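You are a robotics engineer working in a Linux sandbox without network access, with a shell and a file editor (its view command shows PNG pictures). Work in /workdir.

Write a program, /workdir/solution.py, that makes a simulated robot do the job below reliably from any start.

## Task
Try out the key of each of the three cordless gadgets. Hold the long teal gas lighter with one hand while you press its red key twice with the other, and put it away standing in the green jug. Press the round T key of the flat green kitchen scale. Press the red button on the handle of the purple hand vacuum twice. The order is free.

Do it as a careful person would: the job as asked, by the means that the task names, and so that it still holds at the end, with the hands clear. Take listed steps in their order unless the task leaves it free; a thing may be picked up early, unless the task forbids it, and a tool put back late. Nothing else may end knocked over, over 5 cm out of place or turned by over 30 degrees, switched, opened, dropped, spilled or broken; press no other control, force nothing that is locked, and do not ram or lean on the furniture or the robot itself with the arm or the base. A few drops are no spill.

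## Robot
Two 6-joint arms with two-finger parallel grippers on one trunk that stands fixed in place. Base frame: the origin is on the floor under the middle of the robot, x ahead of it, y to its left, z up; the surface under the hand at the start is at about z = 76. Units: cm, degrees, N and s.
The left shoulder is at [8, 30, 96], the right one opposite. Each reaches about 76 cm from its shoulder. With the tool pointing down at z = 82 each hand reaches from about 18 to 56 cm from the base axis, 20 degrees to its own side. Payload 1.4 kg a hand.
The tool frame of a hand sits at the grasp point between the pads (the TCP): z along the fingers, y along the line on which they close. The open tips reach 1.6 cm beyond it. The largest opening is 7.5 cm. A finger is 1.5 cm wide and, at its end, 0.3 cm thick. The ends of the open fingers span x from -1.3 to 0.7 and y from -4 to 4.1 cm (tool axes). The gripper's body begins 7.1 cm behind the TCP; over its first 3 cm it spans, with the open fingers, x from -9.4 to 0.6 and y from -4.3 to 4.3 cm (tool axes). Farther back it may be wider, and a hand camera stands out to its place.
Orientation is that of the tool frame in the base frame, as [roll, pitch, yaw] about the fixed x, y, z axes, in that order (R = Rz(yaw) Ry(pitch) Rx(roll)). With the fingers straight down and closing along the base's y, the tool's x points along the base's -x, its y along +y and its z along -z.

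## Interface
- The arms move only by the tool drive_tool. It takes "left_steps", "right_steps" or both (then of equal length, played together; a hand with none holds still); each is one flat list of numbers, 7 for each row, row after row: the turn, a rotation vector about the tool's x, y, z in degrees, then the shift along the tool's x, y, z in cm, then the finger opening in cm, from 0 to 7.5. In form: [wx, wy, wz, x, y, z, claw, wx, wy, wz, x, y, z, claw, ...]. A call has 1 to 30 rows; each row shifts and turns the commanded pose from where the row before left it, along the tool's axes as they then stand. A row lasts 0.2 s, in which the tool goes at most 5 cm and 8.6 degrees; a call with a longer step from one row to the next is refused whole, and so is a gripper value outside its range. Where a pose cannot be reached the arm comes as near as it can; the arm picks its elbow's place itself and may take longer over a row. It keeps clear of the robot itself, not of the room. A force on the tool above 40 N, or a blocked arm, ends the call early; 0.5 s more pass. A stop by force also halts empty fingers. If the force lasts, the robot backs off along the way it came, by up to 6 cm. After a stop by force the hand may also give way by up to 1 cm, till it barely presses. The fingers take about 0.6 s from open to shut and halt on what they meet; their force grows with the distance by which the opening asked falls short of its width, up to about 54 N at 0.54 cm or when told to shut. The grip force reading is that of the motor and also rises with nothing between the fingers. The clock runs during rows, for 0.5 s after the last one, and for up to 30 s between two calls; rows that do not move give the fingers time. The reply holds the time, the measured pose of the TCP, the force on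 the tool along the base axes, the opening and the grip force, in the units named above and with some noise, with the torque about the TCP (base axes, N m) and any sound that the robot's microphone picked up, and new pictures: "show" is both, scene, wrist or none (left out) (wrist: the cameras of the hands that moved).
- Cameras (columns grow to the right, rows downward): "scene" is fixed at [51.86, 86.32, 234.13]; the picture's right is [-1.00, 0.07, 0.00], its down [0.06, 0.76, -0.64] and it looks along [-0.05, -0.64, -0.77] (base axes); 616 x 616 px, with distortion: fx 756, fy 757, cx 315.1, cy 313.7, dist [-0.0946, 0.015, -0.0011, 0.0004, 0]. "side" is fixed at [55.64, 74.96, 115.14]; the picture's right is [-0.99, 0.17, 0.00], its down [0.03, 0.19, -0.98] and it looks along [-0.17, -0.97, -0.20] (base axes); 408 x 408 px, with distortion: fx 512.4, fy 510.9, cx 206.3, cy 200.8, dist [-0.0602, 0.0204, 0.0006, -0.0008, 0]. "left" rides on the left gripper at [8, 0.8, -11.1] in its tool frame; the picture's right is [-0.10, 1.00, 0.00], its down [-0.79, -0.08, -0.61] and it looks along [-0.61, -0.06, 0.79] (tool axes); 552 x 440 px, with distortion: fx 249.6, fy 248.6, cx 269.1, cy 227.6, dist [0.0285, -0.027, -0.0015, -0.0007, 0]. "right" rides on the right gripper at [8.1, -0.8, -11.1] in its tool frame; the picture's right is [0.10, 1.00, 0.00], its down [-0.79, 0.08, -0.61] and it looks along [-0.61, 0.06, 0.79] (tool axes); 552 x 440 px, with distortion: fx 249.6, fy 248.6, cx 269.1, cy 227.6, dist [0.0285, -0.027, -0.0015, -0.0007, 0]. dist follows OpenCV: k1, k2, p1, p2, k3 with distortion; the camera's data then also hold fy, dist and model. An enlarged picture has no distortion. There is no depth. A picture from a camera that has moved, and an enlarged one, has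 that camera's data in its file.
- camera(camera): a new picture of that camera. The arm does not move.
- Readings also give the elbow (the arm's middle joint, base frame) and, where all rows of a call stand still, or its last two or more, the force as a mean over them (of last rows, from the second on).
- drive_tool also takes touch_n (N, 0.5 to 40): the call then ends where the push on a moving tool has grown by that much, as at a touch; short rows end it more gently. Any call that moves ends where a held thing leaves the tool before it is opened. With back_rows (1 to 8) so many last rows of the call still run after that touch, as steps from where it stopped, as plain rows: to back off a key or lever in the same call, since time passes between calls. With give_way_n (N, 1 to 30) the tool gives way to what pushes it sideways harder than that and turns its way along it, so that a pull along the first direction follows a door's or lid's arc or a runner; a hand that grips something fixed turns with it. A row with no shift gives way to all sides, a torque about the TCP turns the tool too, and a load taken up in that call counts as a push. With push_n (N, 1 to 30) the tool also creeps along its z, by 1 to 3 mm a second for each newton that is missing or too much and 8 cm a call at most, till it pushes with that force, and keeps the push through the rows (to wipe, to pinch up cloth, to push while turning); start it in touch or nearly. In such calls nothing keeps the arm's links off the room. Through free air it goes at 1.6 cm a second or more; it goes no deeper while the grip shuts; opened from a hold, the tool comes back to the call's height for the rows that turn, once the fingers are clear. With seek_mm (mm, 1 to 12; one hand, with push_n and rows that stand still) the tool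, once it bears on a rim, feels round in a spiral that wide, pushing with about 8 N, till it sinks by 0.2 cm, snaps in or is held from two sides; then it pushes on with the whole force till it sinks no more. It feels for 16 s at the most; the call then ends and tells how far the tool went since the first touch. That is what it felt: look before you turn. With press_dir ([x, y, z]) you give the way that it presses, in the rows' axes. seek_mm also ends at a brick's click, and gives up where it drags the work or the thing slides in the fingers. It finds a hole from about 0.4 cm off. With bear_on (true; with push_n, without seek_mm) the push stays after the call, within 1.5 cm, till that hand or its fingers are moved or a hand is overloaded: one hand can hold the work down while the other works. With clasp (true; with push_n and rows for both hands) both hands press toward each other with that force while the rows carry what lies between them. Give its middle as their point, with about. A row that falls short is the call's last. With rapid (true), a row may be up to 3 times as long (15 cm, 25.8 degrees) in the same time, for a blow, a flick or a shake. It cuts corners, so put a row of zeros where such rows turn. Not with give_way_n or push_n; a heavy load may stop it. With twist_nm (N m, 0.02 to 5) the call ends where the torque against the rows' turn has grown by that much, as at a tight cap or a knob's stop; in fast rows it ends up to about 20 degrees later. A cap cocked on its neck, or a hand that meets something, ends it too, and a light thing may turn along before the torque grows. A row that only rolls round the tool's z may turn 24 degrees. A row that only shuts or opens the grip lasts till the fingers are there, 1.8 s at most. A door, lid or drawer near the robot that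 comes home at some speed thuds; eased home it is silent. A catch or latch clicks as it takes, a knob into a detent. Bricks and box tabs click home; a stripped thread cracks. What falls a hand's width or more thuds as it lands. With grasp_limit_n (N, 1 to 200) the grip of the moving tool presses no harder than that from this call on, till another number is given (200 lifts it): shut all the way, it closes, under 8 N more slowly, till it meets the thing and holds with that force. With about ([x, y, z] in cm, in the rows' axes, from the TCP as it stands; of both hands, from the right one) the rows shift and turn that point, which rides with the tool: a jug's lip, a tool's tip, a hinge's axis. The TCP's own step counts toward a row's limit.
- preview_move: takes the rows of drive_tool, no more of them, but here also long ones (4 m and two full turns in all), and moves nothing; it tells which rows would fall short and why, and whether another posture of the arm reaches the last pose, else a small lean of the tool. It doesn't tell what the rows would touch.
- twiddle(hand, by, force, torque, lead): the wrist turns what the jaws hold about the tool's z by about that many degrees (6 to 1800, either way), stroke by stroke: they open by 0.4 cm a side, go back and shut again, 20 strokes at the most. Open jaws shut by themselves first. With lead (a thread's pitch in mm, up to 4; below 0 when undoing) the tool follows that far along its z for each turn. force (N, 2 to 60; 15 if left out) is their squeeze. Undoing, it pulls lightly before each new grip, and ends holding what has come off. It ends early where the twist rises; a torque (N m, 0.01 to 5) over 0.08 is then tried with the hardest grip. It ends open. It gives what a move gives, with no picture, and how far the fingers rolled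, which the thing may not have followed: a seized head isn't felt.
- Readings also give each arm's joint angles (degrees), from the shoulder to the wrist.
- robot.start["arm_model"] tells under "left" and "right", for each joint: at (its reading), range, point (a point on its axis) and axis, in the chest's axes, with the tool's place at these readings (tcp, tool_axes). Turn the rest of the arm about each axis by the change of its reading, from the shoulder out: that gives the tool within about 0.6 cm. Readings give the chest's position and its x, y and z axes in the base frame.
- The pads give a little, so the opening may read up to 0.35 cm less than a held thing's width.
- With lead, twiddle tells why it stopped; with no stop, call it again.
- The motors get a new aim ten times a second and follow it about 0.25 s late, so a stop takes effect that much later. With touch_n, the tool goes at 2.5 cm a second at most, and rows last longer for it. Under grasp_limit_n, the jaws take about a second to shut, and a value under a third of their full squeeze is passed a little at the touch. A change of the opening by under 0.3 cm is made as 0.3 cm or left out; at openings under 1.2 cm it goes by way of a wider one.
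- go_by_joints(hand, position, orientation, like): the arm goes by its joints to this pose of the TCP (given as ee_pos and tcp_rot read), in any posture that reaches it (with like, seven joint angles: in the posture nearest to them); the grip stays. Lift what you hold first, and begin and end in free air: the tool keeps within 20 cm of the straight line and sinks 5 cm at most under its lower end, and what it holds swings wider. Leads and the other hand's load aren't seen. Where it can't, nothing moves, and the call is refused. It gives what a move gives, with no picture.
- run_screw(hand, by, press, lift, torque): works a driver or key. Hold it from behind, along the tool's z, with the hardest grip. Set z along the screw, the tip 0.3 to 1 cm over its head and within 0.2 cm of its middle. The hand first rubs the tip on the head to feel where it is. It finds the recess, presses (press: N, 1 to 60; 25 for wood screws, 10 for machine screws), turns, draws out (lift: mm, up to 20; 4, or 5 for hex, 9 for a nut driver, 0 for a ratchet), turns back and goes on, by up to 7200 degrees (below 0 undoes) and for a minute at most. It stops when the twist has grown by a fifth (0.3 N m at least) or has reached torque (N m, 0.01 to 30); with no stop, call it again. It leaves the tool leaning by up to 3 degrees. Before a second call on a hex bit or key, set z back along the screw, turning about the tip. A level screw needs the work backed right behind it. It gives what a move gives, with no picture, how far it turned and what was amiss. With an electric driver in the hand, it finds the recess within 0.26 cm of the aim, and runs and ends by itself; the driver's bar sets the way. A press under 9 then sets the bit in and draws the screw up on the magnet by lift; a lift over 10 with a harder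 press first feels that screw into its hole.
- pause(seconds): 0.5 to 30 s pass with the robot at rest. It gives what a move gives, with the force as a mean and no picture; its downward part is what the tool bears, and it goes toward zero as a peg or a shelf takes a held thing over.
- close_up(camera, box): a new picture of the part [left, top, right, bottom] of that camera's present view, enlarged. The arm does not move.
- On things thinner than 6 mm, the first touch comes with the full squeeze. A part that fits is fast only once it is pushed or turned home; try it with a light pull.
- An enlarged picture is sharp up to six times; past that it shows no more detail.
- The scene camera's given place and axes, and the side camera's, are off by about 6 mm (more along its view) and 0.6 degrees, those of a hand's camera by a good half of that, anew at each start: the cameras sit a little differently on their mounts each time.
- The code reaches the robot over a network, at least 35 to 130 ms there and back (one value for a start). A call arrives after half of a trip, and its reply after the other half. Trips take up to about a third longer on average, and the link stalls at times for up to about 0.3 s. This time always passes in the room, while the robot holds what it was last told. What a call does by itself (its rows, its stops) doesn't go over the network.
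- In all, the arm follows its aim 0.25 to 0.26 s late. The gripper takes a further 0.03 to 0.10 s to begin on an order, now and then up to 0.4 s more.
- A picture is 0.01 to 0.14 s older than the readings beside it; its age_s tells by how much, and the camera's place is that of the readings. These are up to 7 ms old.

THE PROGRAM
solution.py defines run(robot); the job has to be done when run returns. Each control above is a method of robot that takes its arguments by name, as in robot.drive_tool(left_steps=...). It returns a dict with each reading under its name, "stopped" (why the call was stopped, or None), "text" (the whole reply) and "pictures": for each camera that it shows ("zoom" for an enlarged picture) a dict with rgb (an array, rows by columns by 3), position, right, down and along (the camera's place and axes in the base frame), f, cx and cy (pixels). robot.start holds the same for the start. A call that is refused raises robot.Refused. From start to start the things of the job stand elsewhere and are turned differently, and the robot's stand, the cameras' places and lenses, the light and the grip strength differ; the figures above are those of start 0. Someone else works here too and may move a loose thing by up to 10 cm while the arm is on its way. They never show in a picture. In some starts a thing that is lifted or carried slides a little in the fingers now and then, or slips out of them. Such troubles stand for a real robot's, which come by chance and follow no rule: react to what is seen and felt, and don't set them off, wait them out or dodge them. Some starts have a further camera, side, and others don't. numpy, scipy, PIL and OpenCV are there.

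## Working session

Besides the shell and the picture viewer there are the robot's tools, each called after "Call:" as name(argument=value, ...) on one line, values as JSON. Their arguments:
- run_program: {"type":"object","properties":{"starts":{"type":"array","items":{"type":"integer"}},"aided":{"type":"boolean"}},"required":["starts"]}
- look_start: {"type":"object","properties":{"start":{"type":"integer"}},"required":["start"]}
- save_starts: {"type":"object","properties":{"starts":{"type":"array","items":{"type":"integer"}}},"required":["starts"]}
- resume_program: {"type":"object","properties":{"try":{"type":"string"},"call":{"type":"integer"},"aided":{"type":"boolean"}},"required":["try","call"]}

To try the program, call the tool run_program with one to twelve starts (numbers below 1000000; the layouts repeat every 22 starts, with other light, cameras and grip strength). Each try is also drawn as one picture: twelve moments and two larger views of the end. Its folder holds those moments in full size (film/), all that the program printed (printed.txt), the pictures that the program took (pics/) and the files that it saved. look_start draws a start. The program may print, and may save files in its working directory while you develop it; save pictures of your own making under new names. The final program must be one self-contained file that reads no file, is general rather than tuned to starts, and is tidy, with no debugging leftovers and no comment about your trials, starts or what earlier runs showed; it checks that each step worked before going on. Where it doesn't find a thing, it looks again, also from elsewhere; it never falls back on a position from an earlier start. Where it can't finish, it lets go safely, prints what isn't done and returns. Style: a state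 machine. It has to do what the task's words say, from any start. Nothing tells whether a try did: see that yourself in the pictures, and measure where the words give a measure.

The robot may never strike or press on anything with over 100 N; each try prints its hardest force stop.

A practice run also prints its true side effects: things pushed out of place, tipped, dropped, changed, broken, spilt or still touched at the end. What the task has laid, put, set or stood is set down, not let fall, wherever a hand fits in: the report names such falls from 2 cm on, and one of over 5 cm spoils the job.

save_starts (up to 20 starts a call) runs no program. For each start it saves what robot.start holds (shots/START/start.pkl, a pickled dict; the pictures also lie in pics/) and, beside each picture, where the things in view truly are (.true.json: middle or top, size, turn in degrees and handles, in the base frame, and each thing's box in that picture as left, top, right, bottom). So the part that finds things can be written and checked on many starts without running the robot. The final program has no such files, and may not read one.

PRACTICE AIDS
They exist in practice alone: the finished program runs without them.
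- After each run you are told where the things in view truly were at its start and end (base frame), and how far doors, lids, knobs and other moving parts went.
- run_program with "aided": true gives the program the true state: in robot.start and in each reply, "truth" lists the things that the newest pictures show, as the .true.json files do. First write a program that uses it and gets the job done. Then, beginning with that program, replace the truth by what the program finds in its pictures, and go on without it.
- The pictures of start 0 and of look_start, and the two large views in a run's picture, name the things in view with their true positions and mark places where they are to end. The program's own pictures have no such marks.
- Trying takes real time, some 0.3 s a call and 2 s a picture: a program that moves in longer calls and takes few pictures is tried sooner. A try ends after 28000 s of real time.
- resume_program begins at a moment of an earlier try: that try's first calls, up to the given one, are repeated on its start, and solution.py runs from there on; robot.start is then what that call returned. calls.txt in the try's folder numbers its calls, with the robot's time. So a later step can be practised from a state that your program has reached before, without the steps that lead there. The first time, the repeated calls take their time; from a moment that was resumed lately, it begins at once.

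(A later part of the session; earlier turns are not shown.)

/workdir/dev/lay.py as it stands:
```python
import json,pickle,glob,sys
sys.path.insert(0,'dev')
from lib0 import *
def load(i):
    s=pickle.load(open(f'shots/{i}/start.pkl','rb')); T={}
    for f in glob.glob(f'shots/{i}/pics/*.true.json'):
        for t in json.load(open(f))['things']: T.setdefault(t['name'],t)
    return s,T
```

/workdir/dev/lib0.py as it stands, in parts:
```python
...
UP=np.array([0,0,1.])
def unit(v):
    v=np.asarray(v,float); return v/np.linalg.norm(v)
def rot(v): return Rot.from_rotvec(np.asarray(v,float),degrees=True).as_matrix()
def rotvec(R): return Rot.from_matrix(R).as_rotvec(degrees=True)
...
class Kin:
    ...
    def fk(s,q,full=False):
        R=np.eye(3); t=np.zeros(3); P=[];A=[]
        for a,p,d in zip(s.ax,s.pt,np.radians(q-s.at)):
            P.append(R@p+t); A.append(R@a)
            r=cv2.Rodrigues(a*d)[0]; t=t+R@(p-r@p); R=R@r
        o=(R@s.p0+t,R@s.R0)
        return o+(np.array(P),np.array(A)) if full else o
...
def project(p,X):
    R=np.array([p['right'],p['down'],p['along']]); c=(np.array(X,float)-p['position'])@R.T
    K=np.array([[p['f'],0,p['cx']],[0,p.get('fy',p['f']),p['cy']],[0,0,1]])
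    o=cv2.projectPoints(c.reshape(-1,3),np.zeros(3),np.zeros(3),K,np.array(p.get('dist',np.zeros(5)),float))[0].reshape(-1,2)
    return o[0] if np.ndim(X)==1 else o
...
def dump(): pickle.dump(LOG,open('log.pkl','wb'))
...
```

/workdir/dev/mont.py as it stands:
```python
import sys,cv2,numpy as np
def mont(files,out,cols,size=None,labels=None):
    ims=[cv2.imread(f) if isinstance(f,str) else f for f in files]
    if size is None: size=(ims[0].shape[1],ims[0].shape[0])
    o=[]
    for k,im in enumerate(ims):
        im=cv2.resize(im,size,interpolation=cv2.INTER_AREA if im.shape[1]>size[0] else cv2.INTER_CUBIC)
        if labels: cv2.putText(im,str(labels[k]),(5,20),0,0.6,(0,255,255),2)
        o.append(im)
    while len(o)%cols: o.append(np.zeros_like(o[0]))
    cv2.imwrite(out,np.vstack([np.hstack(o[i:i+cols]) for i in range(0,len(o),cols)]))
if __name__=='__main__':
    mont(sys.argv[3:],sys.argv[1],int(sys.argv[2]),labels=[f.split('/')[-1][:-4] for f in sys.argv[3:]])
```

Call:
run_program(starts=[8,21,11])

```text
start 8: the program ran to its end; ended at 49 s after 25 calls; force stops 0; side effects: none; picture: runs/006_start8/film.png
truly, at the start (base frame, cm): gas lighter middle [48.2, -18.0, 77.5], turned 100.0 degrees; lighter trigger middle [48.9, -21.9, 79.4], slid to -0.0 (shut 0.0, open 0.4); jug middle [61.3, -43.3, 84.0], turned 18.0 degrees; kitchen scale tare button middle [47.5, 5.0, 77.4], slid to -0.0 (shut 0.0, open 0.2); hand vacuum power button middle [66.3, -22.5, 91.2], slid to -0.0 (shut 0.0, open 0.2); capsule lid middle [59.0, 38.3, 100.1], turned to -0.0 degrees (shut 0.0, open 100.0); coffee machine middle [65.7, 37.7, 87.6], turned -95.0 degrees; kitchen scale middle [54.0, 8.4, 76.6], turned -95.0 degrees; hand vacuum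 middle [67.0, -14.5, 83.6], turned -95.0 degrees; water tank middle [75.7, 36.7, 86.7], turned -95.0 degrees; coffee machine cord middle [76.4, 27.6, 77.4]; toaster cancel button middle [63.1, 61.1, 79.8], slid to -0.0 (shut 0.0, open 0.2); coffee machine plug middle [81.0, 22.7, 86.0], turned -98.0 degrees; toaster browning dial middle [69.0, 60.1, 79.8], turned to 100.0 degrees (shut 0.0, open 250.0); sixth sideboard door middle [46.5, -17.4, 46.5], turned to 0.0 degrees (shut 0.0, open 95.0); fifth sideboard door middle [50.0, 19.7, 46.5], turned to 0.0 degrees (shut 0.0, open 95.0)
truly, at the end (base frame, cm): gas lighter middle [48.2, -18.0, 77.5], turned 100.0 degrees; lighter trigger middle [48.9, -21.9, 79.4], slid to -0.0 (shut 0.0, open 0.4); jug middle [61.3, -43.3, 84.0], turned 18.0 degrees; kitchen scale tare button middle [47.5, 5.0, 77.4], slid to -0.0 (shut 0.0, open 0.2); hand vacuum power button middle [66.3, -22.5, 91.2], slid to -0.0 (shut 0.0, open 0.2); capsule lid middle [59.0, 38.3, 100.1], turned to -0.0 degrees (shut 0.0, open 100.0); coffee machine middle [65.7, 37.7, 87.6], turned -95.0 degrees; kitchen scale middle [54.0, 8.4, 76.6], turned -95.0 degrees; coffee key middle [68.1, 33.9, 96.5], slid to -0.0 (shut 0.0, open 0.4); hand vacuum middle [67.0, -14.5, 83.6], turned -95.0 degrees; water tank middle [75.7, 36.7, 86.7], turned -95.0 degrees; coffee machine cord middle [76.4, 27.6, 77.4]; toaster cancel button middle [63.1, 61.1, 79.8], slid to -0.0 (shut 0.0, open 0.2); coffee machine plug middle [81.0, 22.7, 86.0], turned -98.0 degrees; toaster browning dial middle [69.0, 60.1, 79.8], turned to 100.0 degrees (shut 0.0, open 250.0); fifth sideboard door middle [50.0, 19.7, 46.5], turned to 0.0 degrees (shut 0.0, open 95.0)
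truly, parts that move: lighter trigger slides from 0 (shut) to 4 (open) mm: -0 at the start, -0 to -0 on the way, -0 at the end; kitchen scale tare button slides from 0 (shut) to 2 (open) mm: -0 at the start, -0 to -0 on the way, -0 at the end; hand vacuum power button slides from 0 (shut) to 2 (open) mm: -0 at the start, -0 to -0 on the way, -0 at the end; capsule lid turns from 0 (shut) to 100 (open) degrees: -0 at the start, -0 to -0 on the way, -0 at the end; toaster cancel button slides from 0 (shut) to 2 (open) mm: -0 at the start, -0 to -0 on the way, -0 at the end; toaster browning dial turns from 0 (shut) to 250 (open) degrees: 100 at the start, 100 to 100 on the way, 100 at the end; sixth sideboard door turns from 0 (shut) to 95 (open) degrees: 0 at the start, 0 to 0 on the way, 0 at the end; fifth sideboard door turns from 0 (shut) to 95 (open) degrees: 0 at the start, 0 to 0 on the way, 0 at the end
0.  ] F [4.4, 0.1, 2.5] g 7.51 0.1 stop None []
7 pose r t 10.3 p [ 46.04 -30.02 105.64] err [ 0.04 -0.02 -0.35] [-0.34  0.71  0.42] F [3.0, 0.7, 1.2] g 7.51 0.0 stop None []
8 pose r t 12.3 p [ 46.04 -29.97 105.63] err [ 0.04  0.03 -0.36] [-0.3   0.71  0.3 ] F [6.6, 0.1, 4.2] g 7.51 0.0 stop None []
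9 pose r t 13.8 p [ 47.92 -24.03 100.13] err [-0.08 -0.03  0.13] [ 0.5 -0.6  0.2] F [-4.2, -0.5, -1.3] g 7.51 0.0 stop None []
10 pose r t 17.3 p [ 47.88 -23.96 100.13] err [-0.12  0.04  0.13] [-0.2  -0.15 -0.21] F [-5.8, 2.3, -3.0] g 7.51 0.1 stop None []
11 pose r t 20.1 p [ 48.04 -18.2   98.19] err [ 0.04 -0.2   0.19] [-0.   -0.34 -0.5 ] F [0.7, -0.8, 0.6] g 7.51 0.0 stop None []
12 pose r t 21.5 p [ 48.03 -26.08  92.07] err [ 0.04 -0.08  0.08] [-0.5   0.45 -0.25] F [3.2, 0.1, 0.8] g 7.51 0.1 stop None []
13 pose r t 27.1 p [ 52.01 -24.11 101.59] err [ 0.01 -0.11 -0.41] [-0.   0.9  0.3] F [1.5, -0.8, 1.0] g 7.51 0.1 stop None []
14 pose r t 28.4 p [ 55.53 -24.06 101.9 ] err [-0.47 -0.06 -0.1 ] [0.1 0.5 0. ] F [-5.0, 0.0, -1.6] g 7.51 0.0 stop None []
15 pose r t 31.6 p [ 47.98 -24.07 104.15] err [-0.02 -0.07  0.15] [ 0.54 -0.4  -0.14] F [-5.2, -1.9, -3.3] g 7.51 0.1 stop None []
16 pose r t 33.6 p [ 48.08 -24.02 103.54] err [ 0.09 -0.02 -0.45] [ 0.47  0.81 -0.53] F [9.0, 1.8, 3.6] g 7.51 0.0 stop None []
17 pose r t 35.6 p [ 48.04 -24.18 101.52] err [ 0.04 -0.18 -0.48] [ 0.    0.81 -0.6 ] F [4.4, 0.8, 1.9] g 7.51 0.1 stop None []
skip [48, -24, 100]
18 pose r t 38.8 p [ 47.94 -23.92 104.17] err [-0.06  0.08  0.17] [-0.27 -0.4   0.47] F [-4.4, -0.2, -2.6] g 7.51 0.0 stop None []
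19 pose r t 40.4 p [ 44.12 -35.84 107.82] err [ 0.12  0.16 -0.18] [0.07 0.61 0.66] F [3.2, 0.4, 1.6] g 7.51 0.0 stop None []
20 pose r t 41.6 p [ 44.09 -39.98 111.89] err [ 0.09  0.02 -0.11] [ 0.17  0.47 -0.1 ] F [1.6, 0.6, 2.4] g 7.51 0.1 stop None []
21 pose r t 43.1 p [ 44.17 -40.02 103.93] err [ 0.17 -0.02 -0.07] [ 0.18  0.36 -0.01] F [3.5, -0.6, 2.0] g 7.51 0.1 stop None []
22 pose r t 44.5 p [ 44.29 -32.09 104.  ] err [ 0.29 -0.09  0.  ] [0.08 0.19 0.29] F [2.9, -1.1, 0.3] g 7.51 0.1 stop None []
23 pose r t 46.1 p [ 50.02 -41.85 108.12] err [0.02 0.15 0.13] [-0.01 -0.74 -0.07] F [-3.1, 1.0, -2.2] g 7.51 0.1 stop None []
24 pose r t 47.9 p [ 46.05 -30.24 106.17] err [ 0.05 -0.24  0.18] [-0.09 -0.49 -0.55] F [-3.9, -0.7, -1.5] g 7.51 0.0 stop None []
25 pose r t 49.3 p [ 40.03 -30.12 102.35] err [ 0.04 -0.12  0.36] [-0.1  -0.79 -0.32] F [-2.5, 0.6, -1.3] g 7.51 0.0 stop None []

start 21: the program ran to its end; ended at 48 s after 25 calls; force stops 0; side effects: none; picture: runs/006_start21/film.png
truly, at the start (base frame, cm): gas lighter middle [47.7, -23.6, 77.5], turned 87.0 degrees; lighter trigger middle [47.5, -27.6, 79.4], slid to -0.0 (shut 0.0, open 0.4); jug middle [55.5, -54.7, 84.0], turned -66.0 degrees; kitchen scale tare button middle [47.5, 3.4, 77.4], slid to -0.0 (shut 0.0, open 0.2); hand vacuum power button middle [66.3, -24.1, 91.2], slid to -0.0 (shut 0.0, open 0.2); capsule lid middle [59.0, 38.3, 100.1], turned to -0.0 degrees (shut 0.0, open 100.0); coffee machine middle [65.7, 37.7, 87.6], turned -95.0 degrees; kitchen scale middle [54.0, 6.8, 76.6], turned -95.0 degrees; hand vacuum middle [67.0, -16.1, 83.6], turned -95.0 degrees; water tank middle [75.7, 36.7, 86.7], turned -95.0 degrees; coffee machine cord middle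 [76.4, 27.6, 77.4]; toaster cancel button middle [63.1, 61.1, 79.8], slid to -0.0 (shut 0.0, open 0.2); coffee machine plug middle [81.0, 22.7, 86.0], turned -98.0 degrees; toaster browning dial middle [69.0, 60.1, 79.8], turned to 100.0 degrees (shut 0.0, open 250.0); sixth sideboard door middle [46.5, -17.4, 46.5], turned to 0.0 degrees (shut 0.0, open 95.0); fifth sideboard door middle [50.0, 19.7, 46.5], turned to 0.0 degrees (shut 0.0, open 95.0)
truly, at the end (base frame, cm): gas lighter middle [47.7, -23.6, 77.5], turned 87.0 degrees; lighter trigger middle [47.5, -27.6, 79.4], slid to -0.0 (shut 0.0, open 0.4); jug middle [55.5, -54.7, 84.0], turned -66.0 degrees; kitchen scale tare button middle [47.5, 3.4, 77.4], slid to -0.0 (shut 0.0, open 0.2); hand vacuum power button middle [66.3, -24.1, 91.2], slid to -0.0 (shut 0.0, open 0.2); capsule lid middle [59.0, 38.3, 100.1], turned to -0.0 degrees (shut 0.0, open 100.0); coffee machine middle [65.7, 37.7, 87.6], turned -95.0 degrees; coffee key middle [68.1, 33.9, 96.5], slid to -0.0 (shut 0.0, open 0.4); kitchen scale middle [54.0, 6.8, 76.6], turned -95.0 degrees; hand vacuum middle [67.0, -16.1, 83.6], turned -95.0 degrees; water tank middle [75.7, 36.7, 86.7], turned -95.0 degrees; coffee machine cord middle [76.4, 27.6, 77.4]; toaster cancel button middle [63.1, 61.1, 79.8], slid to -0.0 (shut 0.0, open 0.2); coffee machine plug middle [81.0, 22.7, 86.0], turned -98.0 degrees; toaster browning dial middle [69.0, 60.1, 79.8], turned to 100.0 degrees (shut 0.0, open 250.0); fifth sideboard door middle [50.0, 19.7, 46.5], turned to 0.0 degrees (shut 0.0, open 95.0)
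truly, parts that move: lighter trigger slides from 0 (shut) to 4 (open) mm: -0 at the start, -0 to -0 on the way, -0 at the end; kitchen scale tare button slides from 0 (shut) to 2 (open) mm: -0 at the start, -0 to -0 on the way, -0 at the end; hand vacuum power button slides from 0 (shut) to 2 (open) mm: -0 at the start, -0 to -0 on the way, -0 at the end; capsule lid turns from 0 (shut) to 100 (open) degrees: -0 at the start, -0 to -0 on the way, -0 at the end; toaster cancel button slides from 0 (shut) to 2 (open) mm: -0 at the start, -0 to -0 on the way, -0 at the end; toaster browning dial turns from 0 (shut) to 250 (open) degrees: 100 at the start, 100 to 100 on the way, 100 at the end; sixth sideboard door turns from 0 (shut) to 95 (open) degrees: 0 at the start, 0 to 0 on the way, 0 at the end; fifth sideboard door turns from 0 (shut) to 95 (open) degrees: 0 at the start, 0 to 0 on the way, 0 at the end
[5.9, 0.5, 3.8] g 7.49 0.1 stop None []
7 pose r t 10.0 p [ 46.12 -29.99 105.76] err [ 0.12  0.01 -0.23] [-0.37  0.44  0.39] F [1.6, 0.7, 0.6] g 7.49 0.0 stop None []
8 pose r t 12.0 p [ 46.09 -29.95 105.74] err [ 0.09  0.05 -0.25] [-0.3   0.51  0.3 ] F [3.6, -0.2, 2.2] g 7.49 0.0 stop None []
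9 pose r t 13.4 p [ 47.95 -24.02 100.09] err [-0.05 -0.02  0.09] [ 0.1 -0.1  0.2] F [-1.0, -1.2, -0.8] g 7.49 0.0 stop None []
10 pose r t 16.8 p [ 47.89 -23.96 100.09] err [-0.11  0.04  0.09] [-0.31  0.14 -0.36] F [-3.5, 1.2, -1.7] g 7.49 0.0 stop None []
11 pose r t 19.5 p [ 48.07 -18.4   98.14] err [ 0.07 -0.4   0.14] [-0.4   0.01 -0.5 ] F [-5.1, -1.9, -1.7] g 7.49 0.1 stop None []
12 pose r t 20.9 p [ 47.95 -26.17  91.98] err [-0.04 -0.17 -0.01] [-0.7  -0.07 -0.34] F [4.7, -0.8, 1.2] g 7.49 0.1 stop None []
13 pose r t 26.5 p [ 52.15 -24.05 101.69] err [ 0.15 -0.05 -0.31] [-0.1  0.6  0.1] F [4.3, 0.1, 2.9] g 7.49 0.0 stop None []
14 pose r t 27.7 p [ 55.69 -24.03 101.87] err [-0.31 -0.03 -0.13] [0.1 0.8 0. ] F [-3.5, 0.3, -1.6] g 7.49 0.0 stop None []
15 pose r t 30.9 p [ 47.97 -24.05 104.24] err [-0.03 -0.05  0.24] [ 0.45 -0.5  -0.19] F [-5.0, -0.9, -3.0] g 7.49 0.0 stop None []
16 pose r t 32.8 p [ 48.01 -24.03 103.58] err [ 0.02 -0.03 -0.41] [ 0.34  0.67 -0.29] F [5.3, -0.3, 2.7] g 7.49 0.1 stop None []
17 pose r t 34.8 p [ 48.18 -24.11 101.79] err [ 0.18 -0.11 -0.21] [ 0.    0.41 -0.5 ] F [2.9, 0.5, 0.6] g 7.49 0.0 stop None []
skip [48, -24, 100]
18 pose r t 38.0 p [ 47.89 -23.9  104.17] err [-0.11  0.1   0.17] [-0.27 -0.4   0.37] F [-3.8, -0.8, -1.5] g 7.49 0.1 stop None []
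19 pose r t 39.6 p [ 44.06 -35.7  107.81] err [ 0.06  0.3  -0.19] [0.07 0.4  0.73] F [5.6, -0.6, 4.2] g 7.49 0.1 stop None []
20 pose r t 40.7 p [ 44.02 -40.02 111.77] err [ 0.02 -0.02 -0.23] [ 0.13  0.49 -0.39] F [3.9, 0.1, 3.4] g 7.49 0.2 stop None []
21 pose r t 42.1 p [ 44.22 -40.09 103.91] err [ 0.22 -0.09 -0.09] [ 0.21  0.56 -0.2 ] F [3.3, -0.1, 2.9] g 7.49 0.1 stop None []
22 pose r t 43.5 p [ 44.31 -31.94 104.19] err [0.31 0.06 0.19] [-0.12 -0.38  0.31] F [2.8, -0.7, 0.9] g 7.49 0.1 stop None []
23 pose r t 45.1 p [ 49.88 -41.91 108.13] err [-0.12  0.09  0.14] [-0.18 -0.35 -0.09] F [-2.6, 2.2, -1.7] g 7.49 0.1 stop None []
24 pose r t 46.8 p [ 46.   -30.19 106.09] err [ 0.   -0.19  0.1 ] [-0.09 -0.39 -0.45] F [-4.1, -1.0, -3.3] g 7.49 0.1 stop None []
25 pose r t 48.2 p [ 40.16 -30.05 102.54] err [ 0.17 -0.05  0.56] [-0.1  -1.49 -0.12] F [-0.4, -0.6, 1.2] g 7.49 0.1 stop None []

start 11: the program ran to its end; ended at 49 s after 25 calls; force stops 0; side effects: none; picture: runs/006_start11/film.png
truly, at the start (base frame, cm): gas lighter middle [52.8, -23.4, 77.5], turned 91.0 degrees; lighter trigger middle [52.9, -27.4, 79.4], slid to -0.0 (shut 0.0, open 0.4); jug middle [55.3, -51.0, 84.0], turned 64.0 degrees; kitchen scale tare button middle [47.5, 2.4, 77.4], slid to -0.0 (shut 0.0, open 0.2); hand vacuum power button middle [66.3, -25.1, 91.2], slid to -0.0 (shut 0.0, open 0.2); coffee machine middle [65.7, 37.7, 87.6], turned -95.0 degrees; hand vacuum middle [67.0, -17.1, 83.6], turned -95.0 degrees; kitchen scale middle [54.0, 5.8, 76.6], turned -95.0 degrees; water tank middle [75.7, 36.7, 86.7], turned -95.0 degrees; coffee machine cord middle [76.4, 27.6, 77.4]; toaster cancel button middle [63.1, 61.1, 79.8], slid to -0.0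 (shut 0.0, open 0.2); coffee machine plug middle [81.0, 22.7, 86.0], turned -98.0 degrees; toaster browning dial middle [69.0, 60.1, 79.8], turned to 100.0 degrees (shut 0.0, open 250.0); sixth sideboard door middle [46.5, -17.4, 46.5], turned to 0.0 degrees (shut 0.0, open 95.0); fifth sideboard door middle [50.0, 19.7, 46.5], turned to 0.0 degrees (shut 0.0, open 95.0)
truly, at the end (base frame, cm): gas lighter middle [52.8, -23.4, 77.5], turned 91.0 degrees; lighter trigger middle [52.9, -27.4, 79.4], slid to -0.0 (shut 0.0, open 0.4); jug middle [55.3, -51.0, 84.0], turned 64.0 degrees; kitchen scale tare button middle [47.5, 2.4, 77.4], slid to -0.0 (shut 0.0, open 0.2); hand vacuum power button middle [66.3, -25.1, 91.2], slid to -0.0 (shut 0.0, open 0.2); coffee machine middle [65.7, 37.7, 87.6], turned -95.0 degrees; coffee key middle [68.1, 33.9, 96.5], slid to -0.0 (shut 0.0, open 0.4); kitchen scale middle [54.0, 5.8, 76.6], turned -95.0 degrees; hand vacuum middle [67.0, -17.1, 83.6], turned -95.0 degrees; water tank middle [75.7, 36.7, 86.7], turned -95.0 degrees; coffee machine cord middle [76.4, 27.6, 77.4]; toaster cancel button middle [63.1, 61.1, 79.8], slid to -0.0 (shut 0.0, open 0.2); coffee machine plug middle [81.0, 22.7, 86.0], turned -98.0 degrees; toaster browning dial middle [69.0, 60.1, 79.8], turned to 100.0 degrees (shut 0.0, open 250.0); fifth sideboard door middle [50.0, 19.7, 46.5], turned to 0.0 degrees (shut 0.0, open 95.0)
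truly, parts that move: lighter trigger slides from 0 (shut) to 4 (open) mm: -0 at the start, -0 to -0 on the way, -0 at the end; kitchen scale tare button slides from 0 (shut) to 2 (open) mm: -0 at the start, -0 to -0 on the way, -0 at the end; hand vacuum power button slides from 0 (shut) to 2 (open) mm: -0 at the start, -0 to -0 on the way, -0 at the end; toaster cancel button slides from 0 (shut) to 2 (open) mm: -0 at the start, -0 to -0 on the way, -0 at the end; toaster browning dial turns from 0 (shut) to 250 (open) degrees: 100 at the start, 100 to 100 on the way, 100 at the end; sixth sideboard door turns from 0 (shut) to 95 (open) degrees: 0 at the start, 0 to 0 on the way, 0 at the end; fifth sideboard door turns from 0 (shut) to 95 (open) degrees: 0 at the start, 0 to 0 on the way, 0 at the end; coffee key slides from 0 (shut) to 4 (open) mm: -0 at the start, -0 to -0 on the way, -0 at the end
19] [-0.    0.61  0.1 ] F [4.3, -0.4, 2.5] g 7.5 0.1 stop None []
7 pose r t 10.2 p [ 46.03 -29.97 105.76] err [ 0.03  0.03 -0.23] [-0.28  0.64  0.16] F [2.5, 0.2, 3.2] g 7.5 0.1 stop None []
8 pose r t 12.2 p [ 46.07 -29.92 105.73] err [ 0.07  0.08 -0.26] [-0.1   0.51  0.3 ] F [3.9, 0.3, 2.1] g 7.5 0.1 stop None []
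9 pose r t 13.5 p [ 47.87 -23.89 100.13] err [-0.13  0.11  0.13] [ 0.2 -0.3  0.3] F [-2.3, -0.7, -2.7] g 7.5 0.0 stop None []
10 pose r t 16.9 p [ 47.63 -23.98 100.1 ] err [-0.37  0.02  0.1 ] [-0.5   0.33 -0.24] F [-4.5, 1.0, -2.2] g 7.5 0.1 stop None []
11 pose r t 19.7 p [ 48.01 -18.27  98.17] err [ 0.01 -0.27  0.17] [-0.1  -0.26 -0.65] F [-5.6, -0.8, -1.9] g 7.5 0.0 stop None []
12 pose r t 21.1 p [ 47.97 -26.13  92.02] err [-0.02 -0.13  0.03] [-0.5  -0.33 -0.19] F [1.1, -0.1, 1.5] g 7.5 0.0 stop None []
13 pose r t 26.7 p [ 52.   -24.09 101.61] err [ 0.   -0.09 -0.39] [-0.   0.8  0.4] F [3.2, 0.1, 0.0] g 7.5 0.0 stop None []
14 pose r t 27.9 p [ 55.56 -24.11 101.96] err [-0.44 -0.11 -0.04] [-0.   0.5  0.1] F [-4.8, -0.4, -1.9] g 7.5 0.0 stop None []
15 pose r t 31.1 p [ 48.01 -24.   104.2 ] err [0.01 0.   0.2 ] [ 0.36 -0.3  -0.33] F [-3.1, -0.6, -1.1] g 7.5 0.1 stop None []
16 pose r t 33.0 p [ 48.16 -24.04 103.62] err [ 0.17 -0.04 -0.37] [ 0.2   0.67 -0.32] F [7.5, 1.6, 3.6] g 7.5 0.0 stop None []
17 pose r t 35.0 p [ 48.13 -24.   101.62] err [ 0.13  0.   -0.38] [-0.1   0.51 -0.3 ] F [4.0, 0.0, 2.0] g 7.5 0.0 stop None []
skip [48, -24, 100]
18 pose r t 38.2 p [ 47.93 -23.92 104.13] err [-0.07  0.08  0.13] [-0.18 -0.4   0.41] F [-4.9, -0.3, -2.6] g 7.5 0.1 stop None []
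19 pose r t 39.8 p [ 44.25 -35.88 108.01] err [0.25 0.12 0.01] [0.14 0.38 0.3 ] F [0.8, -0.2, 0.6] g 7.5 0.0 stop None []
20 pose r t 41.0 p [ 44.11 -39.9  112.14] err [0.11 0.1  0.14] [ 0.06  0.3  -0.29] F [2.2, -0.1, 2.5] g 7.5 0.1 stop None []
21 pose r t 42.4 p [ 44.15 -39.94 103.99] err [ 0.15  0.06 -0.01] [ 0.17  0.47 -0.2 ] F [3.7, 0.2, 1.0] g 7.5 0.0 stop None []
22 pose r t 43.8 p [ 44.28 -32.01 104.04] err [ 0.28 -0.01  0.04] [0.12 0.08 0.07] F [4.7, -1.7, 2.9] g 7.5 0.0 stop None []
23 pose r t 45.4 p [ 49.95 -41.97 107.98] err [-0.05  0.03 -0.01] [ 0.17 -0.38 -0.28] F [-4.3, 0.7, -2.7] g 7.5 0.0 stop None []
24 pose r t 47.2 p [ 46.02 -30.14 106.1 ] err [ 0.03 -0.14  0.11] [-0.   -0.39 -0.3 ] F [-3.9, -0.9, -3.3] g 7.5 0.1 stop None []
25 pose r t 48.6 p [ 40.19 -30.07 102.4 ] err [ 0.2  -0.07  0.42] [ 0.1  -0.69 -0.18] F [-1.5, 0.1, -0.7] g 7.5 0.0 stop None []
```

```bash
cd /workdir; cat > dev/ba.py <<'E'
from lay import *
from scipy.optimize import least_squares
from scipy.sparse import lil_matrix
import itertools
def campose(p): return np.array(p['position']),Rot.from_matrix(np.array([p['right'],p['down'],p['along']]).T).as_matrix()
def undist(p,uv):
    K=np.array([[p['f'],0,p['cx']],[0,p.get('fy',p['f']),p['cy']],[0,0,1]])
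    return cv2.undistortPoints(np.array(uv,float).reshape(-1,1,2),K,np.array(p.get('dist',np.zeros(5)),float)).reshape(-1,2)
st=int(sys.argv[1]); L=pickle.load(open(f'runs/006_start{st}/log.pkl','rb')); s,T=load(st)
V=[r for t,r in L if 'right' in r.get('pictures',{})]
P=[r['pictures']['right'] for r in V]
G=np.array([cv2.cvtColor(p['rgb'],cv2.COLOR_RGB2GRAY) for p in P]).astype(float)
rgb=np.array([p['rgb'] for p in P]).astype(float); sat=np.percentile((rgb.max(3)-rgb.min(3))/(rgb.max(3)+5),85,axis=0)
mask=cv2.erode((sat>0.25).astype(np.uint8),np.ones((7,7)))
sift=cv2.SIFT_create(1500,contrastThreshold=0.015); F=[]
for g,p in zip(G,P):
    k,d=sift.detectAndCompute(g.astype(np.uint8),mask); F.append((undist(p,[a.pt for a in k]),d))
par={}
def find(a):
    while par.setdefault(a,a)!=a: a=par[a]
    return a
bf=cv2.BFMatcher()
for i,j in itertools.combinations(range(len(P)),2):
    m=[a for a,b in bf.knnMatch(F[i][1],F[j][1],k=2) if a.distance<0.72*b.distance]
    if len(m)<20: continue
    a=F[i][0][[x.queryIdx for x in m]]; b=F[j][0][[x.trainIdx for x in m]]
    E,inl=cv2.findEssentialMat(a,b,np.eye(3),cv2.RANSAC,0.999,1/250)
    if inl.sum()<18: continue
    for x,o in zip(m,inl.ravel()):
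        if o: par[find((i,x.queryIdx))]=find((j,x.trainIdx))
tr={}
for a in list(par): tr.setdefault(find(a),[]).append(a)
tr=[t for t in tr.values() if len(t)>=4 and len({a[0] for a in t})==len(t)]
C=[campose(p) for p in P]
def tri(obs):
    A=np.zeros((3,3));bb=np.zeros(3)
    for i,x in obs:
        d=C[i][1]@unit([*x,1]); M=np.eye(3)-np.outer(d,d); A+=M; bb+=M@C[i][0]
    return np.linalg.solve(A,bb),np.linalg.eigvalsh(A)[0]/len(obs)
X=[];O=[]
for t in tr:
    obs=[(i,F[i][0][k]) for i,k in t]; x,c=tri(obs)
    if c<0.003 or np.linalg.norm(x-[50,-30,80])>120: continue
    O+=[(i,len(X),*u) for i,u in obs]; X.append(x)
# red landmarks
LM=[np.array(T['lighter trigger']['centre'])+[0,0,0.0],np.array(T['hand vacuum power button']['centre'])+[0,0,-0.05]]
LO=[]
for i,p in enumerate(P):
    h=cv2.cvtColor(p['rgb'],cv2.COLOR_RGB2HSV); m=(((h[...,0]<8)|(h[...,0]>172))&(h[...,1]>170)&(h[...,2]>90)).astype(np.uint8)
    n,lab,stt,cen=cv2.connectedComponentsWithStats(m)
    for k,x in enumerate(LM):
        u=project(p,x); d=np.linalg.norm(x-p['position']); 
        for c in range(1,n):
            if np.linalg.norm(cen[c]-u)<35 and stt[c,4]>0.6*np.pi*(0.7*250/d)**2: LO.append((i,k,*undist(p,cen[c])[0]))
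X=np.array(X);O=np.array(O);LO=np.array(LO);n=len(P); print(len(X),len(O),len(LO))
ci=O[:,0].astype(int);pi=O[:,1].astype(int);li=LO[:,0].astype(int);LX=np.array(LM)[LO[:,1].astype(int)]
c0=np.array([c[0] for c in C]);R0=np.array([c[1] for c in C])
plane=np.zeros(0,int)
def res(v):
    c=v[:6*n].reshape(n,6); x=v[6*n:].reshape(-1,3); R=Rot.from_rotvec(c[:,3:]/20).as_matrix()@R0; t=c0+c[:,:3]
    a=np.einsum('nji,nj->ni',R[ci],x[pi]-t[ci]); b=np.einsum('nji,nj->ni',R[li],LX-t[li])
    return np.r_[(250*(a[:,:2]/a[:,2:]-O[:,2:])).ravel(),(250*(b[:,:2]/b[:,2:]-LO[:,2:])).ravel(),0.02*c.ravel(),3*(x[plane,2]-76)]
v=np.r_[np.zeros(6*n),X.ravel()]
def solve(v,its,sc):
    from scipy.sparse.linalg import spsolve
    from scipy.optimize._numdiff import approx_derivative,group_columns
    from scipy import sparse
    S=lil_matrix((len(res(v)),len(v)),dtype=int)
    for k in range(len(O)): S[2*k:2*k+2,6*ci[k]:6*ci[k]+6]=1; S[2*k:2*k+2,6*n+3*pi[k]:6*n+3*pi[k]+3]=1
    o=2*len(O)
    for k in range(len(LO)): S[o+2*k:o+2*k+2,6*li[k]:6*li[k]+6]=1
    o+=2*len(LO)
    for k in range(6*n): S[o+k,k]=1
    for k,j in enumerate(plane): S[o+6*n+k,6*n+3*j+2]=1
    S=S.tocsr(); g=group_columns(S)
    for it in range(its):
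        r=res(v); J=approx_derivative(res,v,sparsity=(S,g),method='2-point'); w=1/(1+(r/sc)**2)
        H=(J.T@sparse.diags(w)@J+1e-2*sparse.eye(len(v))).tocsc(); v=v-spsolve(H,J.T@(w*r))
    return v
v=solve(v,6,10); v=solve(v,8,1.5)
x=v[6*n:].reshape(-1,3); cand=np.where((abs(x[:,2]-76)<2.5)&(x[:,0]>47)&(x[:,0]<70)&(x[:,1]>-60)&(x[:,1]<15))[0]
A=np.c_[x[cand,:2],np.ones(len(cand))]; ok=np.ones(len(cand),bool)
for it in range(5): co=np.linalg.lstsq(A[ok],x[cand[ok],2],rcond=None)[0]; ok=abs(A@co-x[cand,2])<0.3
plane=cand[ok]; print('plane',len(plane),co); v=solve(v,10,1)
r=res(v); print('med',np.median(abs(r[:2*len(O)])),'lm',np.median(abs(r[2*len(O):2*len(O)+2*len(LO)])))
c=v[:6*n].reshape(n,6); out=[]
for i,rr in enumerate(V):
    dR=Rot.from_rotvec(c[i,3:]/20).as_matrix(); tcp=np.array(rr['right_ee_pos']); t=c0[i]+c[i,:3]+dR@(tcp-c0[i])
    Rt=Rot.from_euler('xyz',rr['right_tcp_rot'],degrees=True).as_matrix(); q=np.array(rr['right_joint angles'])[[0,1,3,4,5,6]]
    print(np.round(q).astype(int),'n',(ci==i).sum(),'dtcp',t-tcp,'rot',rotvec(dR),'tool',Rt.T@rotvec(dR)); out.append((q,t-tcp,rotvec(dR),(ci==i).sum()))
pickle.dump(out,open(f'ba{st}.pkl','wb'))
E
cd dev; time python3 ba.py 8; python3 ba.py 21 | tail -26
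```

```text
1627 12233 40
plane 523 [ 0.01 -0.01 75.15]
med 0.08274638049541802 lm 0.14640755647803844
[ 0 27 93 59 90  0] n 296 dtcp [-0.17  0.15  0.14] rot [-1.73  2.82 -0.09] tool [1.73 2.82 0.09]
[ 0 25 68 86 90  0] n 457 dtcp [-0.06  0.08  0.23] rot [-1.73  2.68 -0.11] tool [1.73 2.68 0.1 ]
[ 0 17 75 79 90  0] n 499 dtcp [-0.35  0.1  -0.02] rot [-1.65  3.02 -0.44] tool [1.7  3.02 0.19]
[13 18 73 78 90  3] n 455 dtcp [-0.28 -0.23  0.02] rot [-2.37  2.41 -0.43] tool [1.97 2.78 0.1 ]
[-13  18  73  79  90  -3] n 501 dtcp [-0.3   0.49 -0.02] rot [-0.84  3.4  -0.29] tool [1.47 3.2  0.03]
[ 0 14 62 86 90  0] n 607 dtcp [-0.42  0.03 -0.22] rot [-1.51  3.02 -0.7 ] tool [1.66 3.02 0.17]
[ 0 13 75 63 90  0] n 650 dtcp [-0.35  0.06 -0.47] rot [-1.27  3.25 -1.  ] tool [1.61 3.25 0.26]
[-5 10 79 61 88 40] n 601 dtcp [-0.1   0.27 -0.57] rot [-1.2   3.48 -0.84] tool [3.48 1.46 0.13]
[-8  4 90 57 86 83] n 549 dtcp [ 0.06  0.2  -0.71] rot [-1.01  3.75 -0.76] tool [ 3.76 -1.23  0.16]
[ 2 14 88 58 90 92] n 475 dtcp [ 0.08 -0.21 -0.57] rot [-1.72  3.32 -0.79] tool [ 3.32 -1.89  0.17]
[-1 21 78 56 64 -6] n 410 dtcp [-0.23  0.22 -0.43] rot [-1.74  3.48 -1.  ] tool [1.78 3.19 1.69]
[ 10  34  60  80  61 -78] n 106 dtcp [-0.03 -0.64 -0.39] rot [-1.97  3.39 -0.  ] tool [-2.92  2.    1.68]
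[ -1  35  73  73  60 -90] n 92 dtcp [-1.19  0.17 -0.78] rot [-1.71  0.6  -0.44] tool [-0.29  1.71  0.69]
[  2   8 100  33  91  92] n 491 dtcp [ 0.26 -0.17 -0.91] rot [-1.33  3.6  -1.32] tool [ 3.61 -1.85  0.2 ]
[ 2 12 98 25 92 92] n 451 dtcp [ 0.37 -0.12 -0.97] rot [-1.19  3.64 -1.45] tool [ 3.64 -1.87  0.2 ]
[ 8 22 65 68 93  8] n 602 dtcp [-0.25 -0.14 -0.3 ] rot [-1.91  2.89 -0.97] tool [2.16 2.88 0.07]
[ 13  22  68  67  95 -32] n 373 dtcp [-0.36 -0.3  -0.39] rot [-1.89  2.76 -0.88] tool [-0.43  3.43  0.04]
[ 16  19  77  65  95 -75] n 363 dtcp [-0.35 -0.54 -0.3 ] rot [-2.13  2.59 -0.67] tool [-2.57  2.26 -0.08]
[ 9 22 65 68 94  8] n 608 dtcp [-0.32  0.09 -0.33] rot [-2.03  2.86 -0.6 ] tool [ 2.06  2.88 -0.33]
[ -6  -3  94  46 100  10] n 554 dtcp [-0.16  0.37 -0.8 ] rot [-0.58  3.35 -1.05] tool [ 1.91  2.98 -0.42]
[-12 -12 102  31  97   4] n 545 dtcp [ 0.01  0.38 -1.16] rot [ 0.32  3.29 -1.47] tool [1.69 3.2  0.03]
[-12 -13 121  13  97   4] n 518 dtcp [ 0.05  0.41 -1.22] rot [ 0.3   3.32 -1.5 ] tool [1.73 3.22 0.02]
[  0 -16 123  13  98   5] n 398 dtcp [ 0.02  0.03 -1.15] rot [-0.49  3.22 -1.62] tool [ 1.92  3.09 -0.07]
[-13  -1 101  19  96   4] n 488 dtcp [ 0.1   0.41 -1.23] rot [ 0.42  3.32 -1.5 ] tool [1.68 3.26 0.09]
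[ 0 12 75 62 90  0] n 640 dtcp [-0.35  0.01 -0.49] rot [-1.36  3.11 -1.18] tool [1.8  3.1  0.31]
[ 0 16 76 78 90  0] n 504 dtcp [-0.35  0.01  0.03] rot [-1.62  2.92 -0.5 ] tool [1.71 2.91 0.18]
[ 0 27 93 60 90  0] n 129 dtcp [0.02 0.2  0.08] rot [ 2.94 -4.04 -1.4 ] tool [-2.94 -4.06  1.33]
[ 0 26 68 87 90  0] n 223 dtcp [-0.    0.35  0.22] rot [ 2.82 -3.94 -1.45] tool [-2.83 -3.96  1.37]
[ 0 17 75 78 90  0] n 373 dtcp [-0.05  0.27  0.48] rot [ 2.86 -3.87 -0.92] tool [-2.68 -3.87  1.37]
[13 18 73 79 90  3] n 332 dtcp [-0.17  0.74  0.48] rot [ 3.42 -3.08 -0.88] tool [-2.63 -3.64  1.32]
[-13  18  73  79  90  -3] n 363 dtcp [-0.03 -0.09  0.48] rot [ 2.09 -4.48 -0.71] tool [-2.69 -4.02  1.24]
[ 0 14 61 85 90  0] n 473 dtcp [-0.22  0.37  0.81] rot [ 2.77 -3.89 -0.31] tool [-2.49 -3.91  1.21]
[ 0 13 75 63 90  0] n 536 dtcp [-0.26  0.35  1.06] rot [ 2.5  -3.7   0.38] tool [-2.36 -3.7   0.9 ]
[-5 10 79 61 88 40] n 496 dtcp [-0.23  0.03  1.28] rot [ 2.17 -4.18  0.35] tool [-4.4  -1.54  0.77]
[-8  4 90 57 86 83] n 430 dtcp [-0.37 -0.22  1.48] rot [ 1.96 -4.42  0.32] tool [-4.44  1.83  0.7 ]
[ 2 14 87 58 91 92] n 361 dtcp [-0.11 -0.14  1.17] rot [ 2.71 -4.05 -0.31] tool [-4.06  2.43  1.21]
[-1 21 78 57 64 -5] n 298 dtcp [-0.38  0.12  1.1 ] rot [ 2.4  -3.87  0.09] tool [-1.94 -4.03 -0.86]
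[ 10  35  59  81  61 -78] n 19 dtcp [-0.46  0.1   0.66] rot [ 2.81 -3.62 -1.03] tool [ 3.63 -2.84 -0.88]
[ -1  34  74  72  61 -90] n 15 dtcp [-0.2  -0.17  0.55] rot [ 2.72 -3.69 -0.91] tool [ 3.65 -2.74 -1.  ]
[  2   8 100  33  92  92] n 398 dtcp [-0.47 -0.22  1.6 ] rot [ 2.21 -3.88  0.62] tool [-3.88  2.09  0.93]
[ 2 13 97 26 92 92] n 400 dtcp [-0.6  -0.17  1.7 ] rot [ 2.08 -3.82  0.97] tool [-3.82  2.17  0.76]
[ 8 22 65 68 93  8] n 517 dtcp [-0.19  0.34  0.87] rot [ 3.13 -3.38 -0.1 ] tool [-2.8  -3.37  1.42]
[ 13  21  68  67  95 -32] n 299 dtcp [-0.39  0.51  0.61] rot [ 3.3  -2.96 -0.21] tool [ 0.01 -4.16  1.54]
[ 16  19  76  65  95 -75] n 260 dtcp [-0.51  0.41  0.49] rot [ 3.32 -2.77 -0.49] tool [ 2.74 -2.98  1.58]
[ 9 22 65 68 94  8] n 514 dtcp [-0.21  0.57  0.88] rot [ 3.04 -3.27  0.21] tool [-2.81 -3.29  1.12]
[ -6  -3  94  46 100  10] n 450 dtcp [-0.39  0.14  1.39] rot [ 1.98 -3.97  1.04] tool [-3.   -3.09  1.49]
[-12 -12 102  31  97   4] n 446 dtcp [-0.78  0.04  1.73] rot [ 0.88 -4.05  1.5 ] tool [-2.42 -3.49  1.17]
[-12 -13 121  13  97   4] n 450 dtcp [-0.72  0.01  1.67] rot [ 0.89 -4.07  1.52] tool [-2.45 -3.52  1.15]
[  0 -16 123  13  99   5] n 419 dtcp [-0.77  0.21  1.65] rot [ 1.46 -3.8   1.48] tool [-2.31 -3.5   1.08]
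[-13  -1 101  19  96   3] n 400 dtcp [-0.76 -0.11  1.71] rot [ 0.82 -4.03  1.55] tool [-2.41 -3.5   1.11]
[ 0 12 75 62 90  0] n 537 dtcp [-0.27  0.12  1.12] rot [ 2.44 -3.82  0.08] tool [-2.16 -3.8   1.19]
[ 0 16 76 77 90  0] n 362 dtcp [-0.07  0.31  0.57] rot [ 2.81 -3.97 -0.73] tool [-2.62 -3.96  1.29]
real	0m17.778s
user	0m22.484s
sys	0m0.645s
```

```bash
cd /workdir/dev; python3 ba.py 11 | head -3; cat > fitm.py <<'E'
from lay import *
from scipy.optimize import least_squares
for st in(8,21,11):
    D=[d for d in pickle.load(open(f'ba{st}.pkl','rb')) if d[3]>200]; s,T=load(st); K=Kin(s,'right')
    def res(v,use):
        v=v*use; o=[]
        for q,dt,dr,n in D:
            p,R,P,A=K.fk(q,True)
            tq=np.array([np.cross(p-8*R[:,2]-4*R[:,0]-a,-UP)@b for a,b in zip(P,A)])/30
            p2,R2=K.fk(q+v[:6]+v[15:21]*tq)
            o+=[*(p2+v[6:9]+R2@v[9:12]-p-dt)*10,*(rotvec(R2@rot(v[12:15])@R.T)-dr)*5]
        return np.r_[o,0.1*v[:6],v[6:9]*.2,v[9:12]*1,v[12:15]*1,v[15:]*.2]
    for name,use in(('dq+cam',[1]*6+[0]*3+[1]*6+[0]*6),('dq+base+cam',[1]*15+[0]*6),('+sag',[1]*21)):
        f=least_squares(res,np.zeros(21),args=(np.array(use),)); r=f.fun[:6*len(D)].reshape(-1,6)
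        print(st,name,'pos rms',r[:,:3].std(0)/10,'rot',r[:,3:].std(0)/5,'\n    dq',f.x[:6],'base',f.x[6:9],'cam',f.x[9:12],f.x[12:15],'sag',f.x[15:])
E
python3 fitm.py
```

```text
1093 7688 41
plane 291 [ 0.01 -0.01 74.99]
med 0.14962384242502014 lm 0.18949387554760413
8 dq+cam pos rms [0.1  0.18 0.21] rot [0.12 0.17 0.13] 
    dq [ 0.35  3.02 -2.63  3.03  1.63  0.57] base [-9.64 -6.46 -6.04] cam [ 0.17  0.28 -0.52] [ 0.16 -0.27 -0.02] sag [0. 0. 0. 0. 0. 0.]
8 dq+base+cam pos rms [0.05 0.08 0.04] rot [0.12 0.17 0.13] 
    dq [ 0.32 -0.07 -0.36  3.81  1.63  0.54] base [ 1.24  0.12 -0.44] cam [ 0.03  0.21 -0.21] [ 0.16 -0.23 -0.01] sag [0. 0. 0. 0. 0. 0.]
8 +sag pos rms [0.04 0.07 0.04] rot [0.08 0.08 0.13] 
    dq [ 0.36 -1.06  0.74  3.24  1.7   0.58] base [ 1.33  0.11 -0.2 ] cam [0.04 0.22 0.03] [ 0.1  -0.18 -0.01] sag [ 0.    0.44 -0.52  1.87  2.11  1.04]
21 dq+cam pos rms [0.13 0.22 0.33] rot [0.11 0.11 0.14] 
    dq [-0.92 -4.48  3.8  -3.2  -2.57  0.36] base [-13.68   2.91  20.08] cam [-0.28  0.1   0.36] [-0.24  0.11 -0.  ] sag [0. 0. 0. 0. 0. 0.]
21 dq+base+cam pos rms [0.03 0.07 0.06] rot [0.12 0.1  0.15] 
    dq [-1.    0.1  -0.55 -3.39 -2.63  0.3 ] base [-1.78 -0.    0.06] cam [-0.11  0.18 -0.14] [-0.24  0.08 -0.01] sag [0. 0. 0. 0. 0. 0.]
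21 +sag pos rms [0.03 0.06 0.04] rot [0.11 0.07 0.14] 
    dq [-0.99 -1.02 -0.26 -3.62 -2.6   0.31] base [-1.74 -0.02  0.18] cam [-0.11  0.19  0.01] [-0.26  0.13 -0.01] sag [0.   0.65 0.09 0.53 0.41 3.16]
11 dq+cam pos rms [0.1  0.12 0.18] rot [0.2  0.21 0.25] 
    dq [-1.4  -1.81  1.36 -0.62 -3.33  1.81] base [ 6.53 21.79  2.17] cam [ 0.19 -0.17 -0.42] [-0.56 -0.05  0.03] sag [0. 0. 0. 0. 0. 0.]
11 dq+base+cam pos rms [0.05 0.12 0.09] rot [0.14 0.21 0.24] 
    dq [-0.98  0.19 -0.69 -0.55 -3.18  2.15] base [-0.74 -0.33 -0.1 ] cam [ 0.26 -0.1  -0.73] [-0.53 -0.1   0.03] sag [0. 0. 0. 0. 0. 0.]
11 +sag pos rms [0.05 0.11 0.09] rot [0.13 0.17 0.23] 
    dq [-0.94 -0.95 -0.03 -1.02 -3.11  2.2 ] base [-0.7  -0.37  0.11] cam [ 0.27 -0.09 -0.49] [-0.59 -0.05  0.03] sag [ 0.    0.62 -0.17  1.49  0.74  2.45]
```

```bash
cd /workdir/dev; cat > sph.py <<'E'
from lay import *
from mont import mont
def spheres(K,q,gap):
    p,R,P,A=K.fk(q,True); g=gap/2
    S=[(x,s*(g+y),z,r) for s in(-1,1) for x,y,z,r in[(-0.4,.2,1.0,.6),(-1,.4,-.5,1.1),(-0.8,.8,-2.8,1.3),(-3,.8,-2.5,1.3),(-5.5,.8,-4.2,1.3)]]
    S+=[(x,y,-6.3,2.3) for x in(-1.6,-4.4,-7.2) for y in(-3,0,3)]
    S+=[(-4.4,0,z,3.3) for z in(-10,-13.5,-17)]+[(-8,0,-10,1.9),(1,0,-12.6,1.2),(3.2,0,-12.6,1.2),(5.4,0,-12.6,1.2),(8.6,0,-12.3,2.2)]
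    S=np.array(S); C=[*(p+S[:,:3]@R.T)]; r=[*S[:,3]]
    fw=unit(P[4]-P[5]-(P[4]-P[5])@A[5]*A[5]); fw=A[4]*np.sign(A[4]@fw); c=P[4]+((P[3]-P[4])@fw)*fw
    for t in(5,7): C.append(c+t*fw); r.append(3.6)
    C.append((c+P[3])/2+2*fw); r.append(3.5)
    for t in np.linspace(0,1,6): C.append(P[3]+(P[2]-P[3])*t); r.append(4)
    return np.array(C),np.array(r)
ims=[]
for i,cam,h,box in((15,'scene','right',(170,70,460,400)),(20,'side','right',None),(5,'scene','right',(250,330,540,616))):
    s,T=load(i); K=Kin(s,h); p=s['pictures'][cam]; C,r=spheres(K,K.at,7.5)
    im=cv2.resize((255*(p['rgb'][...,::-1]/255)**0.7).astype(np.uint8),None,fx=3,fy=3,interpolation=cv2.INTER_CUBIC)
    for c,rr in zip(C,r):
        u=project(p,c)*3+1; cv2.circle(im,tuple(int(a) for a in u),int(3*rr*p['f']/((c-p['position'])@p['along'])),(0,255,0),1)
    if box is None: u=project(p,C[20]); box=[int(max(0,a)) for a in(u[0]-120,u[1]-150,u[0]+150,u[1]+130)]
    ims.append(im[box[1]*3:box[3]*3,box[0]*3:box[2]*3])
mont(ims,'m1.png',3,(640,700))
E
python3 sph.py
```

```text
(no output)
```

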